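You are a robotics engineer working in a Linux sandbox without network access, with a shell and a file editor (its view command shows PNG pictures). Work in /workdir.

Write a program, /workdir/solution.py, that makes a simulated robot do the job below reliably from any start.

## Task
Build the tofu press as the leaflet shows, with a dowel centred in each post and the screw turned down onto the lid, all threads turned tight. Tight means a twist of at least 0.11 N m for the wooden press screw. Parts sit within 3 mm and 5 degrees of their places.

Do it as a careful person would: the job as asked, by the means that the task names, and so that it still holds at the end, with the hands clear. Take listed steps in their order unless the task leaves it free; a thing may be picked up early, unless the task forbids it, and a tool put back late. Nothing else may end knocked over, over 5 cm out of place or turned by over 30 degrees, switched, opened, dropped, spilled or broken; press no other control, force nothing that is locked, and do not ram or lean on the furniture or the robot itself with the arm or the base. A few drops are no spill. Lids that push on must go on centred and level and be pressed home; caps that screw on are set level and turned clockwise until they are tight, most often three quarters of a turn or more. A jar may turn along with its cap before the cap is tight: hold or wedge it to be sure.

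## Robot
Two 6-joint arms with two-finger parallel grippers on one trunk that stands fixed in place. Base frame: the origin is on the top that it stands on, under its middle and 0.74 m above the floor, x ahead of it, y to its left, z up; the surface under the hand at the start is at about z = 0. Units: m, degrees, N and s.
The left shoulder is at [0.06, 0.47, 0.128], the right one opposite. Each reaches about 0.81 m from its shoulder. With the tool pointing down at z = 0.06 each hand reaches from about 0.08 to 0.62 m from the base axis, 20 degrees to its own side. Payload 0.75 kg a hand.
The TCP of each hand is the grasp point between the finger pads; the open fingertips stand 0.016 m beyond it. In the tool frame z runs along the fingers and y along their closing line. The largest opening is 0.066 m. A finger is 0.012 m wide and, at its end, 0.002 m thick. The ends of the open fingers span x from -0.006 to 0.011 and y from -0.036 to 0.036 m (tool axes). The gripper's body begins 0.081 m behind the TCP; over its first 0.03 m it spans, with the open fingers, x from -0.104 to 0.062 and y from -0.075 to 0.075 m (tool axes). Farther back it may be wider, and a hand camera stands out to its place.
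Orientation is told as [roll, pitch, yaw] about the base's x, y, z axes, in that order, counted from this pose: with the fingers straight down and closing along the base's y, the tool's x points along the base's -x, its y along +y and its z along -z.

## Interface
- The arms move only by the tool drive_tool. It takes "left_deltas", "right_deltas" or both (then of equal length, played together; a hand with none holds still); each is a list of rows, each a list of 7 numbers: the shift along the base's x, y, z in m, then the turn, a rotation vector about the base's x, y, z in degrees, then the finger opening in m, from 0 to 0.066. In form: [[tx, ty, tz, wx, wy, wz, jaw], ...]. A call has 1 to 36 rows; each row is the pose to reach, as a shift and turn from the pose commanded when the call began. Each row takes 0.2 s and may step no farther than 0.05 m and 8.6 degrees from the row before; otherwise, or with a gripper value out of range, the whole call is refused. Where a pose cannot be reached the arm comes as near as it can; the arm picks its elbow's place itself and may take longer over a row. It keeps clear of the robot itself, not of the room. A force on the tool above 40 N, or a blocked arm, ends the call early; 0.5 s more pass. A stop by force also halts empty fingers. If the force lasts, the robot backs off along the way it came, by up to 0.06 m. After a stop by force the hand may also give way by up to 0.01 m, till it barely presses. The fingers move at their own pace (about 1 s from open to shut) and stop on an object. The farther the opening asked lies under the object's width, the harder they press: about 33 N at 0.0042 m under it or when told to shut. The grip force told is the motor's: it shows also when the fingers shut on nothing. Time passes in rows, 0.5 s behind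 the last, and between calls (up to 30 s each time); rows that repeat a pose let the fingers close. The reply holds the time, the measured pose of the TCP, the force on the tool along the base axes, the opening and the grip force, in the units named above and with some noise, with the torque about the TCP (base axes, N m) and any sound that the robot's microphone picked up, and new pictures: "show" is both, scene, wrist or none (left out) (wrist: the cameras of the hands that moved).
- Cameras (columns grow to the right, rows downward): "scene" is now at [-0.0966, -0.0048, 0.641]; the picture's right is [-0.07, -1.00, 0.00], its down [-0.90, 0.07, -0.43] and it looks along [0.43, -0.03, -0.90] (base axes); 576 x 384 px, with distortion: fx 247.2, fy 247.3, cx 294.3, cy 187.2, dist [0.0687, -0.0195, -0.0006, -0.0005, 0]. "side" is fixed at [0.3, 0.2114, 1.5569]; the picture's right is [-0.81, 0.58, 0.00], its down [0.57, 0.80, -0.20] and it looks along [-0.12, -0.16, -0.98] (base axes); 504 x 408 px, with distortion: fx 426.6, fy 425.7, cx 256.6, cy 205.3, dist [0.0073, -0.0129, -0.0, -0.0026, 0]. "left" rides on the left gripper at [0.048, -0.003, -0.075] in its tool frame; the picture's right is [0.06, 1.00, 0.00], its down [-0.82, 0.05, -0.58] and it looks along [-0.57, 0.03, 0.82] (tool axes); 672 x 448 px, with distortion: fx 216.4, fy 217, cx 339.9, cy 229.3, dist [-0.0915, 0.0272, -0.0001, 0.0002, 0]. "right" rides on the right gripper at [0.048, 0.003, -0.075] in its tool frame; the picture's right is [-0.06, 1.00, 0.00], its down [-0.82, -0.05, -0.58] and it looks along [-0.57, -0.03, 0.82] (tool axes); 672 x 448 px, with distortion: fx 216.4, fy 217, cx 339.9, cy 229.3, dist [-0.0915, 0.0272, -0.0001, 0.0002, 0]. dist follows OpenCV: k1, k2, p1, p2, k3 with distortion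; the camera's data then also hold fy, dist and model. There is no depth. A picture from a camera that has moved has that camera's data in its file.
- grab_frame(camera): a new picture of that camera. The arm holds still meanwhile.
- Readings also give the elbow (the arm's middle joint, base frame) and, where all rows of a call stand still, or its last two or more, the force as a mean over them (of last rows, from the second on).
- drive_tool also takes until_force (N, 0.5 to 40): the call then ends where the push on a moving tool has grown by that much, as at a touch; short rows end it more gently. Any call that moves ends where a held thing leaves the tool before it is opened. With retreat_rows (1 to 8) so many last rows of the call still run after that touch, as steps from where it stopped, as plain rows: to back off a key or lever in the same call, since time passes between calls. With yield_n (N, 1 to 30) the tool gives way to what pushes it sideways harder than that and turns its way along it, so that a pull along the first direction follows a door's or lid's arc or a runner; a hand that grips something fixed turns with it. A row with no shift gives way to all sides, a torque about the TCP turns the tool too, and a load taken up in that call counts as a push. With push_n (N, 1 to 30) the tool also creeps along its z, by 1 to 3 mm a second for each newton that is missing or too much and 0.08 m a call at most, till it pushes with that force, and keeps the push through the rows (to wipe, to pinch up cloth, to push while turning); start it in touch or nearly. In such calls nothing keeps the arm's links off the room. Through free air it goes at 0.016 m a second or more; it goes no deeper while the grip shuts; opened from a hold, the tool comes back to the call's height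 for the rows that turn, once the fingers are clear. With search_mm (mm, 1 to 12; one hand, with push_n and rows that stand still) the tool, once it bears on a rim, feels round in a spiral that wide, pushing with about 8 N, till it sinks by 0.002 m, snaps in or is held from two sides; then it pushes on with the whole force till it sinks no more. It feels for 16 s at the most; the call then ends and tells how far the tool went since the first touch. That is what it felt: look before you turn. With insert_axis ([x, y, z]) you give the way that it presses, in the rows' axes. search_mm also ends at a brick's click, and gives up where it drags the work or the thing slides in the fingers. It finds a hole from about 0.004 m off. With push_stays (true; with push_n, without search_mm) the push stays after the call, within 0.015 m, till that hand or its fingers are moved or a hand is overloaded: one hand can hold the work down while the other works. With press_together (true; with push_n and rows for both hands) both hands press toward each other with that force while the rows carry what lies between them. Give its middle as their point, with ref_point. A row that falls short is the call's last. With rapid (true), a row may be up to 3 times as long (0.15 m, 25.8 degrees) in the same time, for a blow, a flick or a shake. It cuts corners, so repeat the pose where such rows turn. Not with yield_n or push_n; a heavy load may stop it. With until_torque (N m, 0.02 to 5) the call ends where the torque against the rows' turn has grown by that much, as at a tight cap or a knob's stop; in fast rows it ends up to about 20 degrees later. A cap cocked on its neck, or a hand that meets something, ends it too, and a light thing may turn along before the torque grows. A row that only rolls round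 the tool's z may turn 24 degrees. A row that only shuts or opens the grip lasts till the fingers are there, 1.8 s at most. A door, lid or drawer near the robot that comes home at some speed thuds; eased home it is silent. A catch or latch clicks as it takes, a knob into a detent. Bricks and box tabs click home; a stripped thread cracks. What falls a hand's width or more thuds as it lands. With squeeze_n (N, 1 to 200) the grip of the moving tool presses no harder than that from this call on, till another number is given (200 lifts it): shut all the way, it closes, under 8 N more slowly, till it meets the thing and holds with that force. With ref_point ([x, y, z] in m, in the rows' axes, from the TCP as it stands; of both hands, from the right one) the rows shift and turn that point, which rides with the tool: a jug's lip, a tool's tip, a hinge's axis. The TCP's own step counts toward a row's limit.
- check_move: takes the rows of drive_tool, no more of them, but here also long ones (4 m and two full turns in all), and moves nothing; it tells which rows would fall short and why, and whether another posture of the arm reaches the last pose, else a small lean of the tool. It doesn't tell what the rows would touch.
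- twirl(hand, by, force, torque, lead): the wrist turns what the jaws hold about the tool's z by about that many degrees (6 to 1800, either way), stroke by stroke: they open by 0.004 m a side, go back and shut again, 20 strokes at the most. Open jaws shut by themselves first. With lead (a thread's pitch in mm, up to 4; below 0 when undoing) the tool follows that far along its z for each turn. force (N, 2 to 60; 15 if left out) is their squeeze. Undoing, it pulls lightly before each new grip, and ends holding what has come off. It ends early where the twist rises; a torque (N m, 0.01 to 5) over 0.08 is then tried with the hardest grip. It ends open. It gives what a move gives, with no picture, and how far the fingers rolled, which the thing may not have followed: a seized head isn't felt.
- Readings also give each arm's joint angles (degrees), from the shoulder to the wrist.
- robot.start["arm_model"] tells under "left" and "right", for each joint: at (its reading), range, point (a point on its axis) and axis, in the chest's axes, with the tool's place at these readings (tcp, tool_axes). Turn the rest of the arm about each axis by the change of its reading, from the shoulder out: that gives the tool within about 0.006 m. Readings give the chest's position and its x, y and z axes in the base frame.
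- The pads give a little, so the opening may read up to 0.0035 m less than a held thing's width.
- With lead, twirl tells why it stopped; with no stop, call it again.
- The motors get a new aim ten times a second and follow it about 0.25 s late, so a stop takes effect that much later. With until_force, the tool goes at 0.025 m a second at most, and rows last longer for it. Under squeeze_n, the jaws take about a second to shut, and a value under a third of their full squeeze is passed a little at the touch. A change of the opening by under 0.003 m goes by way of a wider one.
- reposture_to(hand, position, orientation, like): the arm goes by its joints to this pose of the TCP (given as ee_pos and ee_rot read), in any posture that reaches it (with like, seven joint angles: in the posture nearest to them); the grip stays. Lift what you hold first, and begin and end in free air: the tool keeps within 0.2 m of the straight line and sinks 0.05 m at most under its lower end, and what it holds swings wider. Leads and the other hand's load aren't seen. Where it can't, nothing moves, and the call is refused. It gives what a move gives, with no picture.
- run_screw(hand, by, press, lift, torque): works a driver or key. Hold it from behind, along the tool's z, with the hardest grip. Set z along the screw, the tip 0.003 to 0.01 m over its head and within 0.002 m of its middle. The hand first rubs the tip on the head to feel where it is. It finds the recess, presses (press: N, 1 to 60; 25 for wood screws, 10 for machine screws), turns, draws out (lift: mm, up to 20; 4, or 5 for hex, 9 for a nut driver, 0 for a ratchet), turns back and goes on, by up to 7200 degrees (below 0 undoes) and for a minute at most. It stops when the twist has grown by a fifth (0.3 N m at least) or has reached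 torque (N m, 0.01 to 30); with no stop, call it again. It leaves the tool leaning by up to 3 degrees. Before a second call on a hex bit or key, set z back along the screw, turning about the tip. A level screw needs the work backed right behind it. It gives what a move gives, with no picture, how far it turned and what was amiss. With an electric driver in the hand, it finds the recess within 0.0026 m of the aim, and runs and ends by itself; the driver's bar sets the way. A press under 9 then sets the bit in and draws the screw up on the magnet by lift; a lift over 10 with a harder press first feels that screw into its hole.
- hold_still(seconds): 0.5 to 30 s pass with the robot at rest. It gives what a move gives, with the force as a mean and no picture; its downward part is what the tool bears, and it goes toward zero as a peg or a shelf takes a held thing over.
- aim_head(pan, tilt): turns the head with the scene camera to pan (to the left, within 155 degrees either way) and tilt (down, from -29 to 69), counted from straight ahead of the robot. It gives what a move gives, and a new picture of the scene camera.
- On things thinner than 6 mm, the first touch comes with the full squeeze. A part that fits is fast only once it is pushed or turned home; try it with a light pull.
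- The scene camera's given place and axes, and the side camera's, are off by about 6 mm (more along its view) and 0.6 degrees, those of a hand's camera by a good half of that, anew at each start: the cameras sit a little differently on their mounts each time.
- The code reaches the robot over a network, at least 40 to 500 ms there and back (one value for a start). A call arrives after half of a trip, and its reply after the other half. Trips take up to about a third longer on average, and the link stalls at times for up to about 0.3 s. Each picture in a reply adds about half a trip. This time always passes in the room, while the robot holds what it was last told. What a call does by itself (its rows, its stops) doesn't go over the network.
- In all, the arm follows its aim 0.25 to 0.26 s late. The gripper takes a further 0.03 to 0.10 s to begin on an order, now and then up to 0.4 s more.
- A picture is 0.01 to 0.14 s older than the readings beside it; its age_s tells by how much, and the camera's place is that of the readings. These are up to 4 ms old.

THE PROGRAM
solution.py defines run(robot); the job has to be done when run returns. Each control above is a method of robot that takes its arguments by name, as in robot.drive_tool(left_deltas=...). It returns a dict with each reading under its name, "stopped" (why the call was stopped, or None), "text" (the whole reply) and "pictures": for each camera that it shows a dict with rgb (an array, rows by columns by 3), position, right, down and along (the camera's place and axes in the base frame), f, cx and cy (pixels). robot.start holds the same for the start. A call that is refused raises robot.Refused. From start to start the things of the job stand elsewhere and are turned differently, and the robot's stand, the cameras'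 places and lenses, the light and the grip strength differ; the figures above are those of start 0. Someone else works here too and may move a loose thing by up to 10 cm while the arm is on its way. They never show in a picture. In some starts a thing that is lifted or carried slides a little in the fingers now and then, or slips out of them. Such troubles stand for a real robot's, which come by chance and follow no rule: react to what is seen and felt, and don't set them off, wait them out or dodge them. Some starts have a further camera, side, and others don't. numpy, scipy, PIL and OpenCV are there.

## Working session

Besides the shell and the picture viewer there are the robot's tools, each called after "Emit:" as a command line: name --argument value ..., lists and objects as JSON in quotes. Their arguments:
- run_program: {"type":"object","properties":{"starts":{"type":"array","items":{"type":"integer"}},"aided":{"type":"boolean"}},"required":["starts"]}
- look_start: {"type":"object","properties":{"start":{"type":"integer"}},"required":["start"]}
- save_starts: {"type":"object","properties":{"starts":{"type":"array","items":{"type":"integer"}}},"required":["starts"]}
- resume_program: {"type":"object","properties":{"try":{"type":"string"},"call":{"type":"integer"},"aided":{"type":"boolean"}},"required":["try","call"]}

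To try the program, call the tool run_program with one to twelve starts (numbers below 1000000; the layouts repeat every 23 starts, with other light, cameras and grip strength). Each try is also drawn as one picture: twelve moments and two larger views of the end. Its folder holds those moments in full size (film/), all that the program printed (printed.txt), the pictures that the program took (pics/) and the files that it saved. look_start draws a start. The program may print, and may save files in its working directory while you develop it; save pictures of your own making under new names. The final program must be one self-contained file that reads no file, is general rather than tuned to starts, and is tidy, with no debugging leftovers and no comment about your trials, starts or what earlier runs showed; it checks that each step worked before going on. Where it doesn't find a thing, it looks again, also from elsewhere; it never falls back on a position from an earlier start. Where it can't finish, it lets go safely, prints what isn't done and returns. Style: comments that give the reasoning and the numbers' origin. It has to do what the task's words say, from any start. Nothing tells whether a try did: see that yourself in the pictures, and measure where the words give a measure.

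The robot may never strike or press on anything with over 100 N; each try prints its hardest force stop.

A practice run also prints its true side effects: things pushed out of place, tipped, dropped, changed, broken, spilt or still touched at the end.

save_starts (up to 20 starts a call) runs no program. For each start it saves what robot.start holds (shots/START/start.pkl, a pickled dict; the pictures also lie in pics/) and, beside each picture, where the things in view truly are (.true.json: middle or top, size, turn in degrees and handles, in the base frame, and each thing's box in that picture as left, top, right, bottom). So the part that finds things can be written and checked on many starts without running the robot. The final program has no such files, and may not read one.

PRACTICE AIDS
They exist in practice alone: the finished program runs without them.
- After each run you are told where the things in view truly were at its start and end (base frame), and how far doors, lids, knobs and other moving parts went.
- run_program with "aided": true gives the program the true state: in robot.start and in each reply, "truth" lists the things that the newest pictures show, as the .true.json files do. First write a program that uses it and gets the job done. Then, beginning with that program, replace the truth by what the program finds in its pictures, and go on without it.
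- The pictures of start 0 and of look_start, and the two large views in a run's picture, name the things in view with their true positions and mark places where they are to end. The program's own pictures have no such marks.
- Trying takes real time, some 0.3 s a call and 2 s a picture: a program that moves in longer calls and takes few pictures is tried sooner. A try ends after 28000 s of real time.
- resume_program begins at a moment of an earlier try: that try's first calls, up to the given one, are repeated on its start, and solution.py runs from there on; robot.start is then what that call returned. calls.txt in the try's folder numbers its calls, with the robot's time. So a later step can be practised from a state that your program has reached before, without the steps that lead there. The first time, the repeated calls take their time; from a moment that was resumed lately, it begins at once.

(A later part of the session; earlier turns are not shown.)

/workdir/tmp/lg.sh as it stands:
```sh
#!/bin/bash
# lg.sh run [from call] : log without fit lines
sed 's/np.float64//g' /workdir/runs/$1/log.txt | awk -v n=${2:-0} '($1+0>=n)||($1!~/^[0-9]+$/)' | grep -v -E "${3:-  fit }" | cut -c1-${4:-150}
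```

```bash
cd /workdir; tmp/lg.sh 023_start1 47 '  fit |MARK|^(left|right|chest|head|time)' 420 | tail -50
```

```text
48 128s spot screw 0.71 [0.0 2.1 -2.0 | 1.1 0.5 -0.9]
50 130s spot screw 0.7 [0.4 -0.2 -0.3 | -0.7 0.1 -0.3]
51 132s at grasp screw [-0.0 -1.4 1.3 | 0.1 0.2 -0.0]
54 136s grip screw 0.68 [0.0 0.5 -1.8 | -1.4 -0.4 0.1] 0.043
57 151s watch 21 0.81 [-85.96  46.91  66.12 122.99  16.52 -25.32]
59 151s   off [-1.3 2.0 62.6 | -1.0 0.8 -0.3] err [-275.9  313.1    0.5] 0.043
62 154s   off [-1.8 -0.7 41.5 | -0.9 1.7 -0.3] err [-275.8  313.5    0.4] 0.043
63 156s    home [-0.7 0.1 -0.0 | 0.1 0.3 -0.1]
64 157s    home [0.2 -1.1 0.8 | -0.1 0.1 -0.2]
65 158s    home [1.7 1.6 0.4 | 0.3 -0.4 -0.0]
66 159s    home [0.5 0.4 -0.0 | 0.1 -0.1 -0.0]
69 161s   off [-0.5 0.0 33.0 | 0.1 -0.7 -0.3] err [-275.4  312.5    0.9] 0.043
72 163s   off [-0.6 0.2 32.8 | -0.2 -0.7 -0.0] err [-276.6  311.     0.7] 0.0424
73 233s TWIRL time_s: 232.9
 0.0778, 0.2095, 0.2872]
fingers rolled: 250.0
strokes: 4 None [ 217.41 -376.8   102.88] [ 30.91 -28.1  141.     0.97  67.24 171.14] 0.0659
75 233s [{'name': 'wooden press screw', 'centre': [0.224, -0.374, 0.079], 'size': [0.044, 0.044, 0.078], 'yaw': 83.0, 'tilt': 0, 'foot_top_z': [0.04, 0.118]}]
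76 303s TWIRL time_s: 302.7
  0.2858]
fingers rolled: 18.0
strokes: 3 None [ 220.69 -376.9    99.64] [ 29.34 -27.31 141.11   1.98  66.13 175.14] 0.065
78 303s [{'name': 'wooden press screw', 'centre': [0.218, -0.365, 0.079], 'size': [0.044, 0.044, 0.078], 'yaw': 71.0, 'tilt': 1, 'foot_top_z': [0.04, 0.119]}]
79 370s TWIRL time_s: 370.2
 8, 0.2086, 0.2858]
fingers rolled: 3.0
strokes: 3 None [ 221.87 -375.97  119.52] [ 29.28 -27.95 137.5    2.1   71.45 160.8 ] 0.0659
81 370s [{'name': 'wooden press screw', 'centre': [0.229, -0.371, 0.079], 'size': [0.044, 0.044, 0.078], 'yaw': 75.0, 'tilt': 0, 'foot_top_z': [0.04, 0.118]}]
81 370s Traceback (most recent call last):
  File "solution.py", line 2152, in run
    job.build()
    ~~~~~~~~~^^
  File "solution.py", line 2071, in build
    self.assemble()
    ~~~~~~~~~~~~~^^
  File "solution.py", line 2180, in assemble
    self.advance(step)
    ~~~~~~~~~~~~^^^^^^
  File "solution.py", line 2047, in advance
    self.fit(step, place, arm, DOWEL_SHORT * (step.name == "dowel"))
    ~~~~~~~~^^^^^^^^^^^^^^^^^^^^^^^^^^^^^^^^^^^^^^^^^^^^^^^^^^^^^^^^
  File "solution.py", line 1971, in fit
    if step.name == "screw": return self.screw_test(step, place, arm, eyes)  #DBG
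                                    ~~~~~~~~~~~~~~~^^^^^^^^^^^^^^^^^^^^^^^^
  File "solution.py", line 2172, in screw_test
    raise Trouble('end of test')
<run_path>.Trouble: end of test

81 370s END cpu 40
```

```bash
cd /workdir && wc -l dev/*.py && cat build.sh && ls runs | tail -8
```

```text
    81 dev/dbg.py
     1 dev/flag.py
    53 dev/k0.py
    29 dev/k1.py
   149 dev/p1_geom.py
   173 dev/p2_parts.py
   227 dev/p3_fit.py
   219 dev/p4_arm.py
   134 dev/p5_see.py
   256 dev/p6_find.py
   314 dev/p7_plan.py
   368 dev/p8_work.py
   235 dev/p9_job.py
    89 dev/shapes_par.py
    29 dev/x0.py
    53 dev/x1.py
    14 dev/x2.py
    16 dev/x3.py
    36 dev/x4.py
    36 dev/x5.py
    27 dev/x6.py
    14 dev/x7.py
    24 dev/x8.py
  2577 total
#!/bin/bash
# build.sh            debug build;  build.sh final   tidy build;  RESUME=runs/x/st/N.pkl build.sh
cd /workdir/dev
if [ "$1" = final ]; then cat p[1-9]_*.py | grep -v '#DBG' > ../solution.py
else (cat p[1-9]_*.py dbg.py; echo "RESUME = '${RESUME:+/workdir/$RESUME}'"; [ -n "$EXTRA" ] && cat $EXTRA) > ../solution.py; fi
python3 -m py_compile ../solution.py
018_start1
019_start1
020_start1
021_start1
021_start10
021_start3
022_start1
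023_start1
```

```bash
cd /workdir && cat dev/p9_job.py
```

```text
# ---------------------------------------------------------------- building the press

class Step:
    """One kind of part in the leaflet's order. Lengths are given in mm and kept in m.

    `places` are its poses in the base's frame, and `anchors` its points that meet the parts before it. It touches
    those when it still has `mouth` to go, and is brought in from `lead_in`. Along its own axes, `sway` is how far it is
    moved to and fro to find the opening, and `limits` how far from its place it may seem before it is fitted anew:
    3 mm where the press itself holds it closer than the cameras can tell, else a camera's error less.
    """

    def __init__(self, name, places, anchors, mouth, lead_in, sway, limits):
        self.name, self.mouth, self.lead_in = name, mouth * 1e-3, lead_in * 1e-3
        self.anchors, self.sway, self.limits = (np.array(values) * 1e-3 for values in (anchors, sway, limits))
        self.places = [pose(np.array(place[:3]) * 1e-3, place[3] * DEG * Z) for place in places]

    def misfit(self, place, seat):
        """How far a part is from its place; 1 is at the limit. A round part may be turned about its axis."""
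        off = inv(place) @ seat
        axes = {"dowel": [1], "screw": [2]}.get(self.name, [0, 1, 2])
        return max(*np.abs(off[:3, 3]) / self.limits, *(norm((off - np.eye(4))[:3, k]) / (4 * DEG) for k in axes))


STEPS = [Step("long side", [(0, -45.05, 45, 0), (0, 45.05, 45, 0)], [(-70, 0, -32), (70, 0, -32)],
              mouth=5, lead_in=30, sway=(0, 2.5, 0), limits=(3, 3, 2)),
         Step("short side", [(-60, 0, 47.5, 90), (60, 0, 47.5, 90)], [(-45, 0, 20), (45, 0, 20)],
              mouth=27.3, lead_in=60, sway=(0, 2.5, 0), limits=(3, 3, 2)),
         Step("lid", [(0, 0, 57.5, 0)], [(-60, 0, 10), (60, 0, 10), (0, -45, 10), (0, 45, 10)],
              mouth=55, lead_in=80, sway=(2.5, 2, 0), limits=(1.8, 1.8, 2)),
         Step("post", [(-111.8, 0, 68.2, 0), (111.8, 0, 68.2, 0)], [(0, -20, -55), (0, 20, -55)],
              mouth=31.2, lead_in=45, sway=(0, 0, 2.5), limits=(1.8, 3, 3)),
         Step("beam", [(0, 0, 115.2, 0)], [(-112, 0, 30), (112, 0, 30)],
              mouth=50, lead_in=72, sway=(3.5, 0, 0), limits=(3, 3, 2.2)),
         Step("dowel", [(-112, 0, 127.7, 0), (112, 0, 127.7, 0)], [(0, -10, 0), (0, 10, 0)],
              mouth=47, lead_in=62, sway=(2.5, 0, 0), limits=(3.5, 1.5, 3.5)),
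         Step("screw", [(0, 0, 134, 0)], [(0, 0, -10)], mouth=35.2, lead_in=55, sway=(2, 0, 0), limits=(3, 3, 3))]
# A dowel is first pushed in this far short of its middle, where the fingers still clear the beam.
DOWEL_SHORT = 0.02


class Builder(Worker):
    """Fits the parts, one after the other."""

    def way_in(self, step, place):
        """The direction in the room in which a part goes home."""
        if step.name == "post":
            return -np.sign(place[0, 3]) * self.base.T[:3, 0]
        return (self.base.T @ place)[:3, 1] if step.name == "dowel" else -self.base.T[:3, 2]

    def goal(self, step, place, back=0.0):
        """The pose in the room of a part that has `back` to go, suited to the parts that it meets as they really sit.

        Those have play, so the nearer it is to home, the more it draws them to where they belong.
        """
        T, mates = self.base.T @ place, [self.base] + [part for part in self.fitted() if part.name != step.name]
        points, moves = apply(T, step.anchors), []
        for point in points:
            mate = min(mates, key=lambda body: depth_in(body.shape, apply(inv(body.T), point)).min())
            moves.append(apply(mate.T @ inv(self.base.T @ mate.place), point) - point)
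        spokes = points - points.mean(0)
        twist = np.cross(spokes, moves)[:, 2].sum() / ((spokes[:, :2] ** 2).sum() + 1e-5)
        share = 1 if step.name in ("dowel", "screw") else np.clip(1.2 * back / step.mouth, 0, 1)
        return shifted(nudged(T, np.r_[np.mean(moves, 0), 0, 0, twist] * share), -self.way_in(step, place) * back)

    def free_places(self, step):
        """The places of a step that no part has yet, each in every way round that a part can sit there."""
        taken = [part.place for part in self.fitted() if part.name == step.name]
        return [place @ pose(rot=by * DEG * Z) for place in step.places for by in range(0, 360, 60 if step.name == "screw" else 180)
                if all(norm(gap(other, place)[:3]) > 0.01 for other in taken)]

    def paths(self, step):
        """For each free place: the place and the poses on the way into it."""
        end = {"dowel": DOWEL_SHORT, "screw": step.mouth}.get(step.name, 0)
        return [(place, [shifted(self.goal(step, place, step.lead_in), 0.004 * Z), self.goal(step, place, end)])
                for place in self.free_places(step)]

    def sway(self, arm, point, twists):
        """Moves a held point to and fro with the waist and the wrist; shoulder and elbow would stick and jump."""
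        tools = arm.tool_at(arm.aim + np.vstack([np.zeros(6), 1e-5 * np.eye(6)]))
        frames = tools @ pose(apply(inv(arm.tool), point))
        slope = np.array([gap(T, frames[0]) for T in frames[1:]]).T / 1e-5
        weight = np.diag(1 / spread(0.1, (0.8, 0.8, 0.1)) ** 2)
        stiff = np.diag(1 / (np.array([5, 0.01, 0.01, 5, 5, 5]) * DEG) ** 2)
        steps = np.linalg.solve(slope.T @ weight @ slope + stiff, slope.T @ weight @ np.transpose(twists)).T
        arm.follow(arm.aim + steps, pressing=True)

    def insert(self, arm, step, place, eyes, short):
        """Brings the held part to its mouth by sight and presses it in by stages, swaying it where it sticks."""
        part = arm.held

        def left():
            """How far the end of the part that is farthest from home still has to go."""
            self.measure(arm, *eyes)
            rest = (apply(self.goal(step, place), step.anchors) - apply(part.T, step.anchors)) @ self.way_in(step, place)
            log("  off", mm(gap(inv(self.goal(step, place, rest.max())) @ part.T, np.eye(4))), round(rest.max() * 1e3, 1), truth(self, part), arm.width)  #DBG
            return rest.max()

        def press_to(back):
            self.steer(arm, self.goal(step, place, back), 0.003)
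            for size in (0, 1, 1.6):
                if size:
                    log("   sway", size)  #DBG
                    sizes = np.sin(np.arange(1, 25) * math.pi / 4) * np.linspace(0.4, 1, 24) * size
                    self.sway(arm, part.T[:3, 3], sizes[:, None] * np.r_[part.T[:3, :3] @ step.sway, 0, 0, 0])
                if left() < max(back + 0.003, short + 0.0025):
                    return True
            return False

        rest = left()
        for attempt in range(4):
            if attempt or rest > step.mouth - 0.004:
                self.steer(arm, self.goal(step, place, step.mouth + 0.007))
                rest = left()
                self.home_in(arm, self.goal(step, place, step.mouth + 0.004))
            stops = [back for back in step.mouth - np.array([0.006, 0.016, 0.034]) if short + 0.003 < back < rest - 0.003]
            if all(press_to(back) for back in stops + [short - 0.0015 * (step.name != "dowel")]):
                break
        else:
            raise Trouble(f"the {part.name} doesn't find its way in")
        for _ in range(3):
            if not short and step.misfit(self.goal(step, place), part.T) > 0.6:
                self.home_in(arm, self.goal(step, place))
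                left()

    def fit(self, step, place, arm, short=0.0):
        """Fits the held part into its place, lets go, and looks at how it sits."""
        part = arm.held
        eyes = self.watch(arm, part, part.grip, [part.T, self.goal(step, place, short), self.goal(step, place, step.mouth)])
        if step.name == "screw": return self.screw_test(step, place, arm, eyes)  #DBG
        self.insert(arm, step, place, eyes, short)
        self.let_go(arm)
        part.place, part.seat = place, inv(self.base.T) @ part.T
        self.inspect(part, arm, *eyes)
        self.park(self.other(arm), arm)

    def refit(self, step, part):
        """Takes hold of a part where it sits in the press, and fits it anew."""
        ways, home = [way for way in part.grasps if way.firm], self.goal(step, part.place)
        ratings = [self.rate(arm, ways, [home, part.T], part) + self.rate(arm, ways, [home], part) - [way.cost for way in ways]
                   for arm in self.arms]
        hand, way = np.unravel_index(np.argmax(ratings), np.shape(ratings))
        part.refits += 1
        log("REFIT", part.name, hand, np.max(ratings), ways[way].T[:3, 3])  #DBG
        if np.max(ratings) > -np.inf:
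            arm = self.arms[hand]
            self.take_hold(part, arm, ways[way], lambda: self.measure(arm))
            part.seat = None
            self.fit(step, part.place, arm)

    def move_aside(self, part, paths):
        plan = self.stopover(part, paths)
        if plan is None:
            raise Trouble(f"the {part.name} can't be taken where it lies")
        _, part, arm, grasp, path = plan
        log("aside", part.name, arm.name, path[-1][:3, 3] * 1e3)  #DBG
        self.pick(part, arm, grasp)
        self.set_down(arm, path[-1])
        self.park()

    def bring_base(self):
        """One move towards having the base at the site, with nothing near it. Returns whether it is there."""
        site = self.choose_site()
        zone = Body(site, block_shape(((-190, 190), (-115, 115), (-20, 200))))
        parts = [part for part in self.loose() if part.T is not None]
        crowding = [part for part in parts if distance(carried(part.shape, part.T[None]), 0.0, [zone])[0] < 0]
        off = gap(site, self.base.T)
        there = norm(off[:2]) < 0.014 and abs(math.sin(off[5])) < 0.08
        self.kept_free = [zone]
        if not there:
            ways = list(itertools.islice(self.base_ways(site), 8))
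            if not ways:
                raise Trouble("the base has no way to where both arms reach it")
            poses = min(ways, key=lambda poses: len(self.in_the_way(poses, parts, 0.012)))
            crowding = self.in_the_way(poses, parts, 0.012) + crowding
            self.kept_free += [Body(T, self.base.shape) for T in poses[::3]]
        if crowding:
            actual, self.base.T = self.base.T, site
            paths = [path for _, path in self.paths(next(step for step in STEPS if step.name == crowding[0].name))]
            self.base.T = actual
            self.move_aside(crowding[0], paths)
        elif not there:
            plan = self.drag_plan(poses)
            if plan is None:
                raise Trouble("no hand can take the base")
            self.drag(*plan)
            log("dragged", plan[0].name, mm(gap(self.base.T, plan[2][-1])))  #DBG
            self.park()
        return there and not crowding

    def advance(self, step):
        """One move towards having a part of this kind in its place."""
        parts = [part for part in self.kinds[step.name] if part.seat is None and part.T is not None]
        if not parts:
            raise Trouble(f"a {step.name} isn't found")
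        ways = self.paths(step)
        plan = self.direct(parts, [path for _, path in ways])
        if plan is None:
            return self.move_aside(parts[0], [path for _, path in ways])
        _, part, arm, grasp, path = plan
        place = next(place for place, each in ways if each is path)
        log("PLAN", part.name, arm.name, round(plan[0], 2), "cost", grasp.cost, place[:3, 3] * 1e3)  #DBG
        self.pick(part, arm, grasp)
        self.carry(arm, path[0])
        mark(self, "carried", step, place, arm, DOWEL_SHORT * (step.name == "dowel"))  #DBG
        self.fit(step, place, arm, DOWEL_SHORT * (step.name == "dowel"))

    def assemble(self):
        while not self.fitted() and not self.bring_base():
            pass
        for step in STEPS:
            while True:
                mark(self, step.name)  #DBG
                parts = self.kinds[step.name]
                amiss = [part for part in parts if part.seat is not None and part.refits < 3
                         and step.misfit(inv(self.base.T) @ self.goal(step, part.place), part.seat) > 1]
                if amiss:
                    self.refit(step, amiss[0])
                elif any(part.seat is None for part in parts):
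                    self.advance(step)
                else:
                    break

    def build(self):
        if not self.calibrated:
            for arm in self.arms:
                arm.resync()
            self.survey()
        mark(self, "surveyed")  #DBG
        self.assemble()


def run(robot):
    Builder(robot).build()
```

```bash
cd /workdir && cat dev/p8_work.py
```

```text
# ---------------------------------------------------------------- looking, taking and letting go

# The left hand's survey: the camera's place, the spot of the table that it looks at, and the heading of the picture's
# top in degrees. The right hand's is its mirror image. Together they show every spot of the table from several sides.
SURVEY = [((0.30, 0.16, 0.38), (0.30, 0.02), -90), ((0.42, 0.20, 0.36), (0.30, 0.06), -150),
          ((0.30, 0.36, 0.36), (0.30, 0.08), -90), ((0.17, 0.18, 0.36), (0.30, 0.05), 0),
          ((0.20, 0.25, 0.38), (0.15, 0.22), 0), ((0.20, 0.36, 0.38), (0.20, 0.27), -90),
          ((0.27, 0.38, 0.40), (0.32, 0.33), 0), ((0.38, 0.30, 0.38), (0.52, 0.32), 0),
          ((0.44, 0.44, 0.34), (0.44, 0.36), -90), ((0.30, 0.50, 0.38), (0.32, 0.46), -90)]
# Right fits reach a quality of 0.7 to 0.9, wrong ones stay under 0.56.
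DOUBTFUL, FOUND, SURE = 0.45, 0.56, 0.72


def gaze(arm, eye, spot, heading):
    """The tool's pose that shows a spot in the upper half of the picture, clear of the fingers."""
    sight, level = unit(np.subtract(spot, eye)), turn(heading * Z) @ X
    across = -unit(level - sight * (level @ sight))
    rot = np.c_[across, np.cross(sight, across), sight] @ turn(8 * DEG * Y)
    return pose(eye - rot @ arm.mount[:3, 3], rot)


def hand_body(arm, T):
    """A gripper as something that hides things from the other hand's camera."""
    own = np.vstack([(FINGER_BALLS + [0, arm.width / 2, 0, 0]) * [1, k, 1, 1] for k in (-1, 1)] + [HAND]) * 1e3
    return Body(T, block_shape(*([(c - 0.9 * ball[3], c + 0.9 * ball[3]) for c in ball[:3]] for ball in own)))


def about(point, deviations):
    """The covariance of a pose whose deviations are given for a point that lies this far from its origin."""
    lever = np.eye(6)
    lever[:3, 3:] = skew(point)
    return lever @ np.diag(deviations ** 2) @ lever.T


class Worker(Planner):
    """Keeps the planner's picture of the table true, and moves parts."""

    def __init__(self, robot):
        super().__init__(robot)
        self.robot, self.calibrated = robot, False

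    def other(self, arm):
        return self.arms[arm is self.arms[0]]

    def fitted(self):
        return [part for part in self.parts if part.seat is not None]

    def go(self, arm, T):
        arm.swing(self.route(arm, arm.joints_for(T)))

    def park(self, *arms):
        for arm in arms or self.arms:
            arm.jaw = arm.jaw if arm.held else OPEN
            home = pose([0.33, 0.44 * arm.side, 0.32], DOWN)
            if norm(gap(arm.tool, home)[:3]) > 0.02:
                self.go(arm, home)

    def survey(self):
        """Pictures of the whole table, and from them the place of everything."""
        views = []
        self.park()
        for arm in self.arms:
            for eye, spot, heading in SURVEY:
                mirror = np.array([1, arm.side, 1])
                jitter = self.chance.uniform(-0.02, 0.02, 3) * self.calibrated
                try:
                    self.go(arm, gaze(arm, eye * mirror + jitter, (*spot, 0.03) * mirror, heading * arm.side * DEG))
                    views.append(arm.look())
                except Trouble as trouble:
                    print("a picture is left out:", trouble)
            self.park(arm)
        if not self.calibrated:
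            for arm in self.arms:
                own = [view for view in views if view.arm is arm]
                find_mount(arm, own[1::3])
                arm.white = table_colour(own)
            for view in views:
                view.place()
        before = self.base.T
        good = calibrate(self.arms, views, self.base)
        if any(sum(view.arm is arm for view in good) < 2 for arm in self.arms):
            raise Trouble("the base isn't seen by both hands")
        if before is not None and before[:3, 0] @ self.base.T[:3, 0] < 0:
            self.base.T = self.base.T @ pose(rot=math.pi * Z)
        self.calibrated = True
        self.find_all(views)

    def find_all(self, views):
        boards = [T @ pose(rot=math.pi * Z * (T[1, 0] > 0)) for T in find_boards(views)]
        self.boards = [Body(T, rack_board_shape() if T[1, 3] > 0 else cradle_board_shape()) for T in boards]
        self.leaflet = find_leaflet(views) or self.leaflet
        self.fixtures[1:] = self.boards + [self.leaflet] * bool(self.leaflet)
        for part in self.fitted():
            part.T = self.base.T @ part.seat
        known = [self.base] + self.fixtures[3:]
        for part in sorted(self.parts, key=lambda part: part.seat is None):
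            if part.T is not None:
                others = [body for body in [self.base] + self.parts if body.T is not None and body is not part]
                sighting = Sighting(best_views(views, part.T[:3, 3], 6), part.shape, part.T, others, spread(3, 2), (4, 2))
                if sighting.quality > (FOUND + 0.05 if part.seat is None else 0.4):
                    part.T = sighting.T
                    known.append(part)
                else:
                    part.T = part.seat = None
        missing = [part for part in self.parts if part.T is None]
        if missing:
            hull = Hull(views, (0, -0.64, 0.002), (0.72, 0.64, 0.2), known + self.fixtures[:1], self.leaflet)
            # Big parts first: what is left of the wood then shows the small ones.
            for part in sorted(missing, key=lambda part: -part.shape.size.max() - (part.name == "lid") / 15):
                sighting = best_sighting(views, part.shape, hull.guesses(part.shape, 3), known)
                log("found", part.name, sighting and (round(sighting.quality, 2), sighting.T[:3, 3] * 1e3, sighting.T[2, :3]))  #DBG
                if sighting and sighting.quality > FOUND:
                    part.T = sighting.T
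                    known.append(part)
                    hull.clear(part)
        for part in self.loose():
            part.level()

    def search(self, views, shown, ties, others, starts, settled=()):
        """Fits the first tie's part or camera from its believed pose, and from others round about if that doesn't do.

        What else is tied starts out moved along with it, but for what is settled. Returns the best fit's quality.
        """
        tie, moving, ties = ties[0], [tie.body for tie in ties], [*ties, *settled]
        bodies = [tie.body for tie in ties]
        believed, best = [body.T for body in bodies], (-1, None)
        frame = np.kron(np.eye(2), np.eye(3) if tie.parent is None else tie.parent.T[:3, :3])
        twists = self.chance.multivariate_normal(np.zeros(6), np.linalg.inv(tie.weight), starts) @ frame.T
        for k, twist in enumerate(twists):
            move = nudged(believed[0], twist * np.clip((k - 1) / 4, 0, 1.5)) @ inv(believed[0])
            for body, T in zip(bodies, believed):
                body.T = move @ T if body in moving else T
            fit = Fit(views, shown, ties, others, (12, 6, 3, 2) if k else (5, 3, 2))
            # What moves together agrees in any place, and so says nothing about the place.
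            fit.edges = [edges for edges in fit.edges if (edges.view in moving) != (edges.body in moving)]
            # A fit far from the belief has to be clearly better than a near one.
            miss = tie.miss()[0]
            merit = fit.quality() - 0.03 * math.sqrt(miss @ tie.weight @ miss)
            best = max(best, (merit, [body.T for body in bodies]), key=lambda pair: pair[0])
            if best[0] > SURE - 0.012 * k:
                break
        for body, T in zip(bodies, best[1] if best[0] > DOUBTFUL else believed):
            body.T = T
        self.starts = k  #DBG
        return best[0]

    def spot(self, arm, part):
        """Finds a loose part in a new picture, relative to the hand that is about to take it."""
        view, before = arm.look(), part.T
        tie = Tie(part, None, part.T, spread((5, 5, 2), (1.5, 1.5, 4)))
        others = self.solids(part, *self.fixtures)
        quality = self.search([view], [part], [tie], others, 24) * colour_share([view], part, others)
        log("spot", part.name, round(quality, 2), mm(gap(part.T, before))); show("spot", [view], [part])  #DBG
        if quality < DOUBTFUL:
            part.T = None
            raise Trouble(f"the {part.name} isn't where it was")
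        part.level()

    def grip_tie(self, arm, view):
        """The pads set a held part's place along the closing line; across it the part may slide and swivel."""
        part, nominal, to_camera = arm.held, inv(arm.grasp.T), inv(arm.mount)
        slide = gap(part.grip @ pose(apply(arm.grasp.T, TIPS)), nominal @ pose(apply(arm.grasp.T, TIPS)))
        believed = pose(TIPS + slide[:3] * (1, 0, 1), slide[4] * Y) @ pose(-TIPS) @ nominal
        axes = np.kron(np.eye(2), to_camera[:3, :3])
        doubt = about(TIPS - believed[:3, 3], spread((3, 0.5, 3), (1, 3, 0.8)))
        return Tie(part, view, to_camera @ believed, axes @ doubt @ axes.T)

    def check_hold(self, arm):
        part = arm.held
        # The pads give, and splay towards the hand, so that the opening may read well under the part's width.
        if not max(arm.grasp.width - 0.009, 0.004) < arm.width < arm.grasp.width + 0.003:
            log("width", arm.width)  #DBG
            part.T = arm.held = None
            raise Trouble(f"the {part.name} isn't in the hand")
        part.T = arm.tool @ part.grip

    def see_grip(self, arm):
        """Finds how the part lies in the hand."""
        view, part = arm.look(), arm.held
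        self.check_hold(arm)
        quality = self.search([view], [part], [self.grip_tie(arm, view)], [], 16)
        log("grip", part.name, round(quality, 2), mm(gap(inv(arm.tool) @ part.T, part.grip)), arm.width); show("grip", [view], [part])  #DBG
        part.grip = inv(arm.tool) @ part.T

    def measure(self, arm, *watchers, unsure=()):
        """Fits the press, and the part in the hand if any, to new pictures; the poses are relative to this arm's hand.

        A watcher is placed by the press, a held part by its own hand's camera, and that hand by all that shows
        it against the press. Then all is fitted together. Unsure parts only hide things. Returns the pictures.
        """
        base, parts, held = self.base, [part for part in self.fitted() if part not in unsure], [arm.held] * bool(arm.held)
        press, views = [base] + parts, [arm.look()]
        base.T = pose([*base.T[:2, 3], 0.02], yaw_of(base.T) * Z)
        for part in self.fitted():
            part.T = base.T @ part.seat

        def camera_tie(view):
            return Tie(view, None, view.T, about(base.T[:3, 3] - view.T[:3, 3], spread((5, 5, 2.5), (0.8, 0.8, 1.5))))

        if held:
            self.check_hold(arm)
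        for watcher in watchers:
            view = watcher.look()
            view.T, view.screens = nudged(view.T, watcher.bias), [hand_body(arm, arm.tool)]
            quality = self.search([view], press, [camera_tie(view)], [*held, *unsure], 30)
            log("  fit watcher", round(quality, 2), self.starts, mm(gap(view.T, watcher.tool @ watcher.mount)))  #DBG
            if quality > FOUND:
                views.append(view)
            else: show("lost", [view], press)  #DBG
        own = views[0]
        grips = [self.grip_tie(arm, own) for _ in held]
        if held:
            quality = self.search([own], held, grips, press, 16)
            log("  fit held", round(quality, 2), self.starts, mm(gap(inv(arm.tool) @ arm.held.T, arm.held.grip)))  #DBG
        placed = [Tie(view, None, view.T, spread(4, 1)) for view in views[1:]]
        quality = self.search(views, press + held, [camera_tie(own)] + grips, unsure, 30, placed)
        log("  fit own", round(quality, 2), self.starts, mm(gap(own.T, arm.tool @ arm.mount)))  #DBG
        if quality < DOUBTFUL:
            show("lost", views, press + held)  #DBG
            raise Trouble("the press isn't where it was")
        back = arm.tool @ arm.mount @ inv(own.T)
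        for body in [*press, *held, *unsure, *views]:
            body.T = back @ body.T
        level = pose([*base.T[:2, 3], 0.02], yaw_of(base.T) * Z)
        ties = [Tie(base, None, level, spread((3, 3, 2), (0.6, 0.6, 1)))] + [Tie(view, None, view.T, spread(4, 1)) for view in views[1:]]
        ties += [Tie(part, base, part.seat, spread((1, 1, 0.7), 0.7)) for part in parts]
        fit = Fit(views, press + held, ties + grips, unsure, (4, 2))
        log("  fit", *[f"{b.name[:5]} {fit.quality(b):.2f}/" + "+".join(str(int(fit.support(b, v)[1])) for v in views) for b in press + held]); show("fit", views, press + held)  #DBG
        if fit.quality() < FOUND:
            raise Trouble("the pictures of the press don't agree")
        for view in views[1:]:
            view.arm.bias = gap(level @ inv(base.T) @ view.T, view.arm.tool @ view.arm.mount)
        for part in parts:
            part.seat = inv(base.T) @ part.T
        for part in held:
            part.grip = inv(arm.tool) @ part.T
        return views

    def inspect(self, part, arm, *watchers):
        """Finds how a part that has just been let go sits in the press."""
        views = self.measure(arm, *watchers, unsure=[part])
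        part.T, others = self.base.T @ part.seat, self.solids(part, *self.fixtures)
        quality = self.search(views, [part], [Tie(part, None, part.T, spread(2, 2))], others, 16)
        quality *= colour_share(views, part, others)
        part.level()
        part.seat = inv(self.base.T) @ part.T
        log("SEAT", part.name, round(quality, 2), mm(gap(inv(part.place) @ part.seat, np.eye(4))), truth(self, part)); show("seat", views, [part] + others)  #DBG
        if quality < DOUBTFUL:
            raise Trouble(f"the {part.name} isn't where it was let go")

    def watch(self, arm, part, grip, poses):
        """Puts the other hand where its camera best shows a part against the press, at the last of the poses through
        which this hand will take it. Returns the watchers: that hand or none."""
        watcher, T, press = self.other(arm), poses[-1], [self.base] + [each for each in self.fitted() if each is not part]
        tools = []
        for bearing, rise, reach, roll, drop in itertools.product(range(0, 360, 20), (15, 30, 50), (0.17, 0.23),
                                                                  (0, -60, 60, -120, 120), (0, 0.5)):
            eye = T[:3, 3] + reach * turn(bearing * DEG * Z) @ turn(-rise * DEG * Y) @ X
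            tools.append(gaze(watcher, eye, T[:3, 3] * (1, 1, 1 - drop), (bearing + 180 + roll) * DEG))
        q, now = watcher.joints_for(np.array(tools)), arm.q
        q = q[leeway(q) > 4 * DEG]
        working = [each @ inv(grip) @ pose(-back * Z) for each in poses for back in (0, BACK_OFF)]
        for arm.q in [now, *arm.joints_for(np.array(working))]:
            q = q[self.clearance(watcher, q, OPEN) > 0.025] if len(q) else q
        arm.q = now
        moving = [Body(each, part.shape) for each in poses]
        q = q[distance(*balls(watcher, q, OPEN), moving) > 0.025] if len(q) else q

        def knowledge(view, tool):
            """What a camera would tell of the press and of the part."""
            view.T, bodies = tool @ view.arm.mount, press + moving[-1:]
            each = [Edges(view, body, bodies, 0).information(T[:3, 3]) for body in bodies]
            return sum(each[:-1]) + np.diag(1 / spread(30, 10) ** 2), each[-1] + np.diag(1 / spread(30, 10) ** 2)

        def joined(a, b):
            return np.linalg.inv(np.linalg.inv(a) + np.linalg.inv(b))

        own, view = joined(*knowledge(copy.copy(arm.view), T @ inv(grip))), copy.copy(watcher.view)
        view.screens = [hand_body(arm, T @ inv(grip))]
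        q = self.chance.permutation(q)[:90]
        # The doubt that a view leaves is how far, squared and on average, the part's points could be off.
        levers = np.array([np.c_[np.eye(3), -skew(point)] for point in part.shape.skin @ T[:3, :3].T])
        moment = np.einsum("nik,nil->kl", levers, levers) / len(levers)
        doubts = [np.trace(np.linalg.solve(0.3 * own + joined(*knowledge(view, watcher.tool_at(each))), moment)) for each in q]
        for k in np.argsort(doubts)[:4]:
            try:
                watcher.jaw, watcher.bias = OPEN, np.zeros(6)
                watcher.swing(self.route(watcher, q[k]))
                log("watch", len(q), round(doubts[k] ** 0.5 * 1e3, 2), q[k] / DEG)  #DBG
                return [watcher]
            except Trouble:
                pass
        return []

    def take_hold(self, part, arm, grasp, see):
        """Goes to a part, finds it again from near by with `see`, and shuts the fingers on it."""
        arm.jaw = grasp.opening
        self.go(arm, part.T @ grasp.T @ pose(-BACK_OFF * Z))
        for _ in range(3):
            see()
            if norm((inv(part.T @ grasp.T) @ arm.tool)[:2, 3]) < 0.005:
                break
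            arm.line(part.T @ grasp.T @ pose(-BACK_OFF * Z))
        arm.line(part.T @ grasp.T @ pose(-0.022 * Z))
        see()
        arm.line(part.T @ grasp.T, 0.006)
        log("at grasp", part.name, mm(gap(inv(part.T @ grasp.T) @ arm.tool, np.eye(4))))  #DBG
        arm.grip(0)
        arm.held, arm.grasp, part.grip = part, grasp, inv(grasp.T)
        self.check_hold(arm)

    def pick(self, part, arm, grasp):
        self.take_hold(part, arm, grasp, lambda: self.spot(arm, part))
        arm.line(shifted(arm.tool, self.lift_for(part, part.T)), 0.008)
        self.see_grip(arm)

    def carry(self, arm, T):
        self.go(arm, T @ inv(arm.held.grip))
        self.check_hold(arm)

    def steer(self, arm, T, pace=0.006, pressing=False):
        arm.line(T @ inv(arm.held.grip), pace, pressing)

    def home_in(self, arm, T):
        """Steers again and again, since friction leaves each move a millimetre or two off."""
        for k in range(4):
            self.steer(arm, T)
            miss = gap(T, arm.tool @ arm.held.grip)
            log("   home", mm(miss))  #DBG
            if norm(miss[:3]) + 0.05 * norm(miss[3:]) < 0.001 + 0.0003 * k:
                break

    def let_go(self, arm):
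        part = arm.held
        arm.relax()
        arm.grip(arm.grasp.opening)
        part.T, arm.held = arm.tool @ part.grip, None
        arm.line(arm.tool @ pose(-BACK_OFF * Z), 0.008)

    def set_down(self, arm, T):
        part = arm.held
        self.carry(arm, shifted(T, 0.03 * Z))
        self.see_grip(arm)
        self.steer(arm, shifted(T, -0.003 * Z))
        self.let_go(arm)
        part.T = T
        self.spot(arm, part)

    def drag(self, arm, grasp, poses):
        """Slides the base along poses, with the held side just eased off the table."""
        base = self.base
        self.take_hold(base, arm, grasp, lambda: self.measure(arm))
        start, tool = poses[0], arm.tool
        # What the last look changed is spread over the way, so that it still ends at its goal.
        error = gap(tool, start @ grasp.T)
        path = [shifted(nudged(T @ grasp.T, error * (1, 1, 0, 0, 0, 0) * (1 - k / len(poses)) + error * (0, 0, 1, 0, 0, 0)), 0.0015 * Z)
                for k, T in enumerate(poses)]
        try:
            # The base's drag holds the soft arm about 10 mm back, so the way is drawn out by the step before its end.
            arm.follow(arm.joints_for(np.array(path + [nudged(path[-1], 0.8 * gap(path[-1], path[-2]))])))
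        finally:
            base.T, arm.held = arm.tool @ base.grip, None
            arm.relax()
            arm.grip(grasp.opening)
            arm.line(arm.tool @ pose(-BACK_OFF * Z), 0.008)
        self.measure(arm)
```

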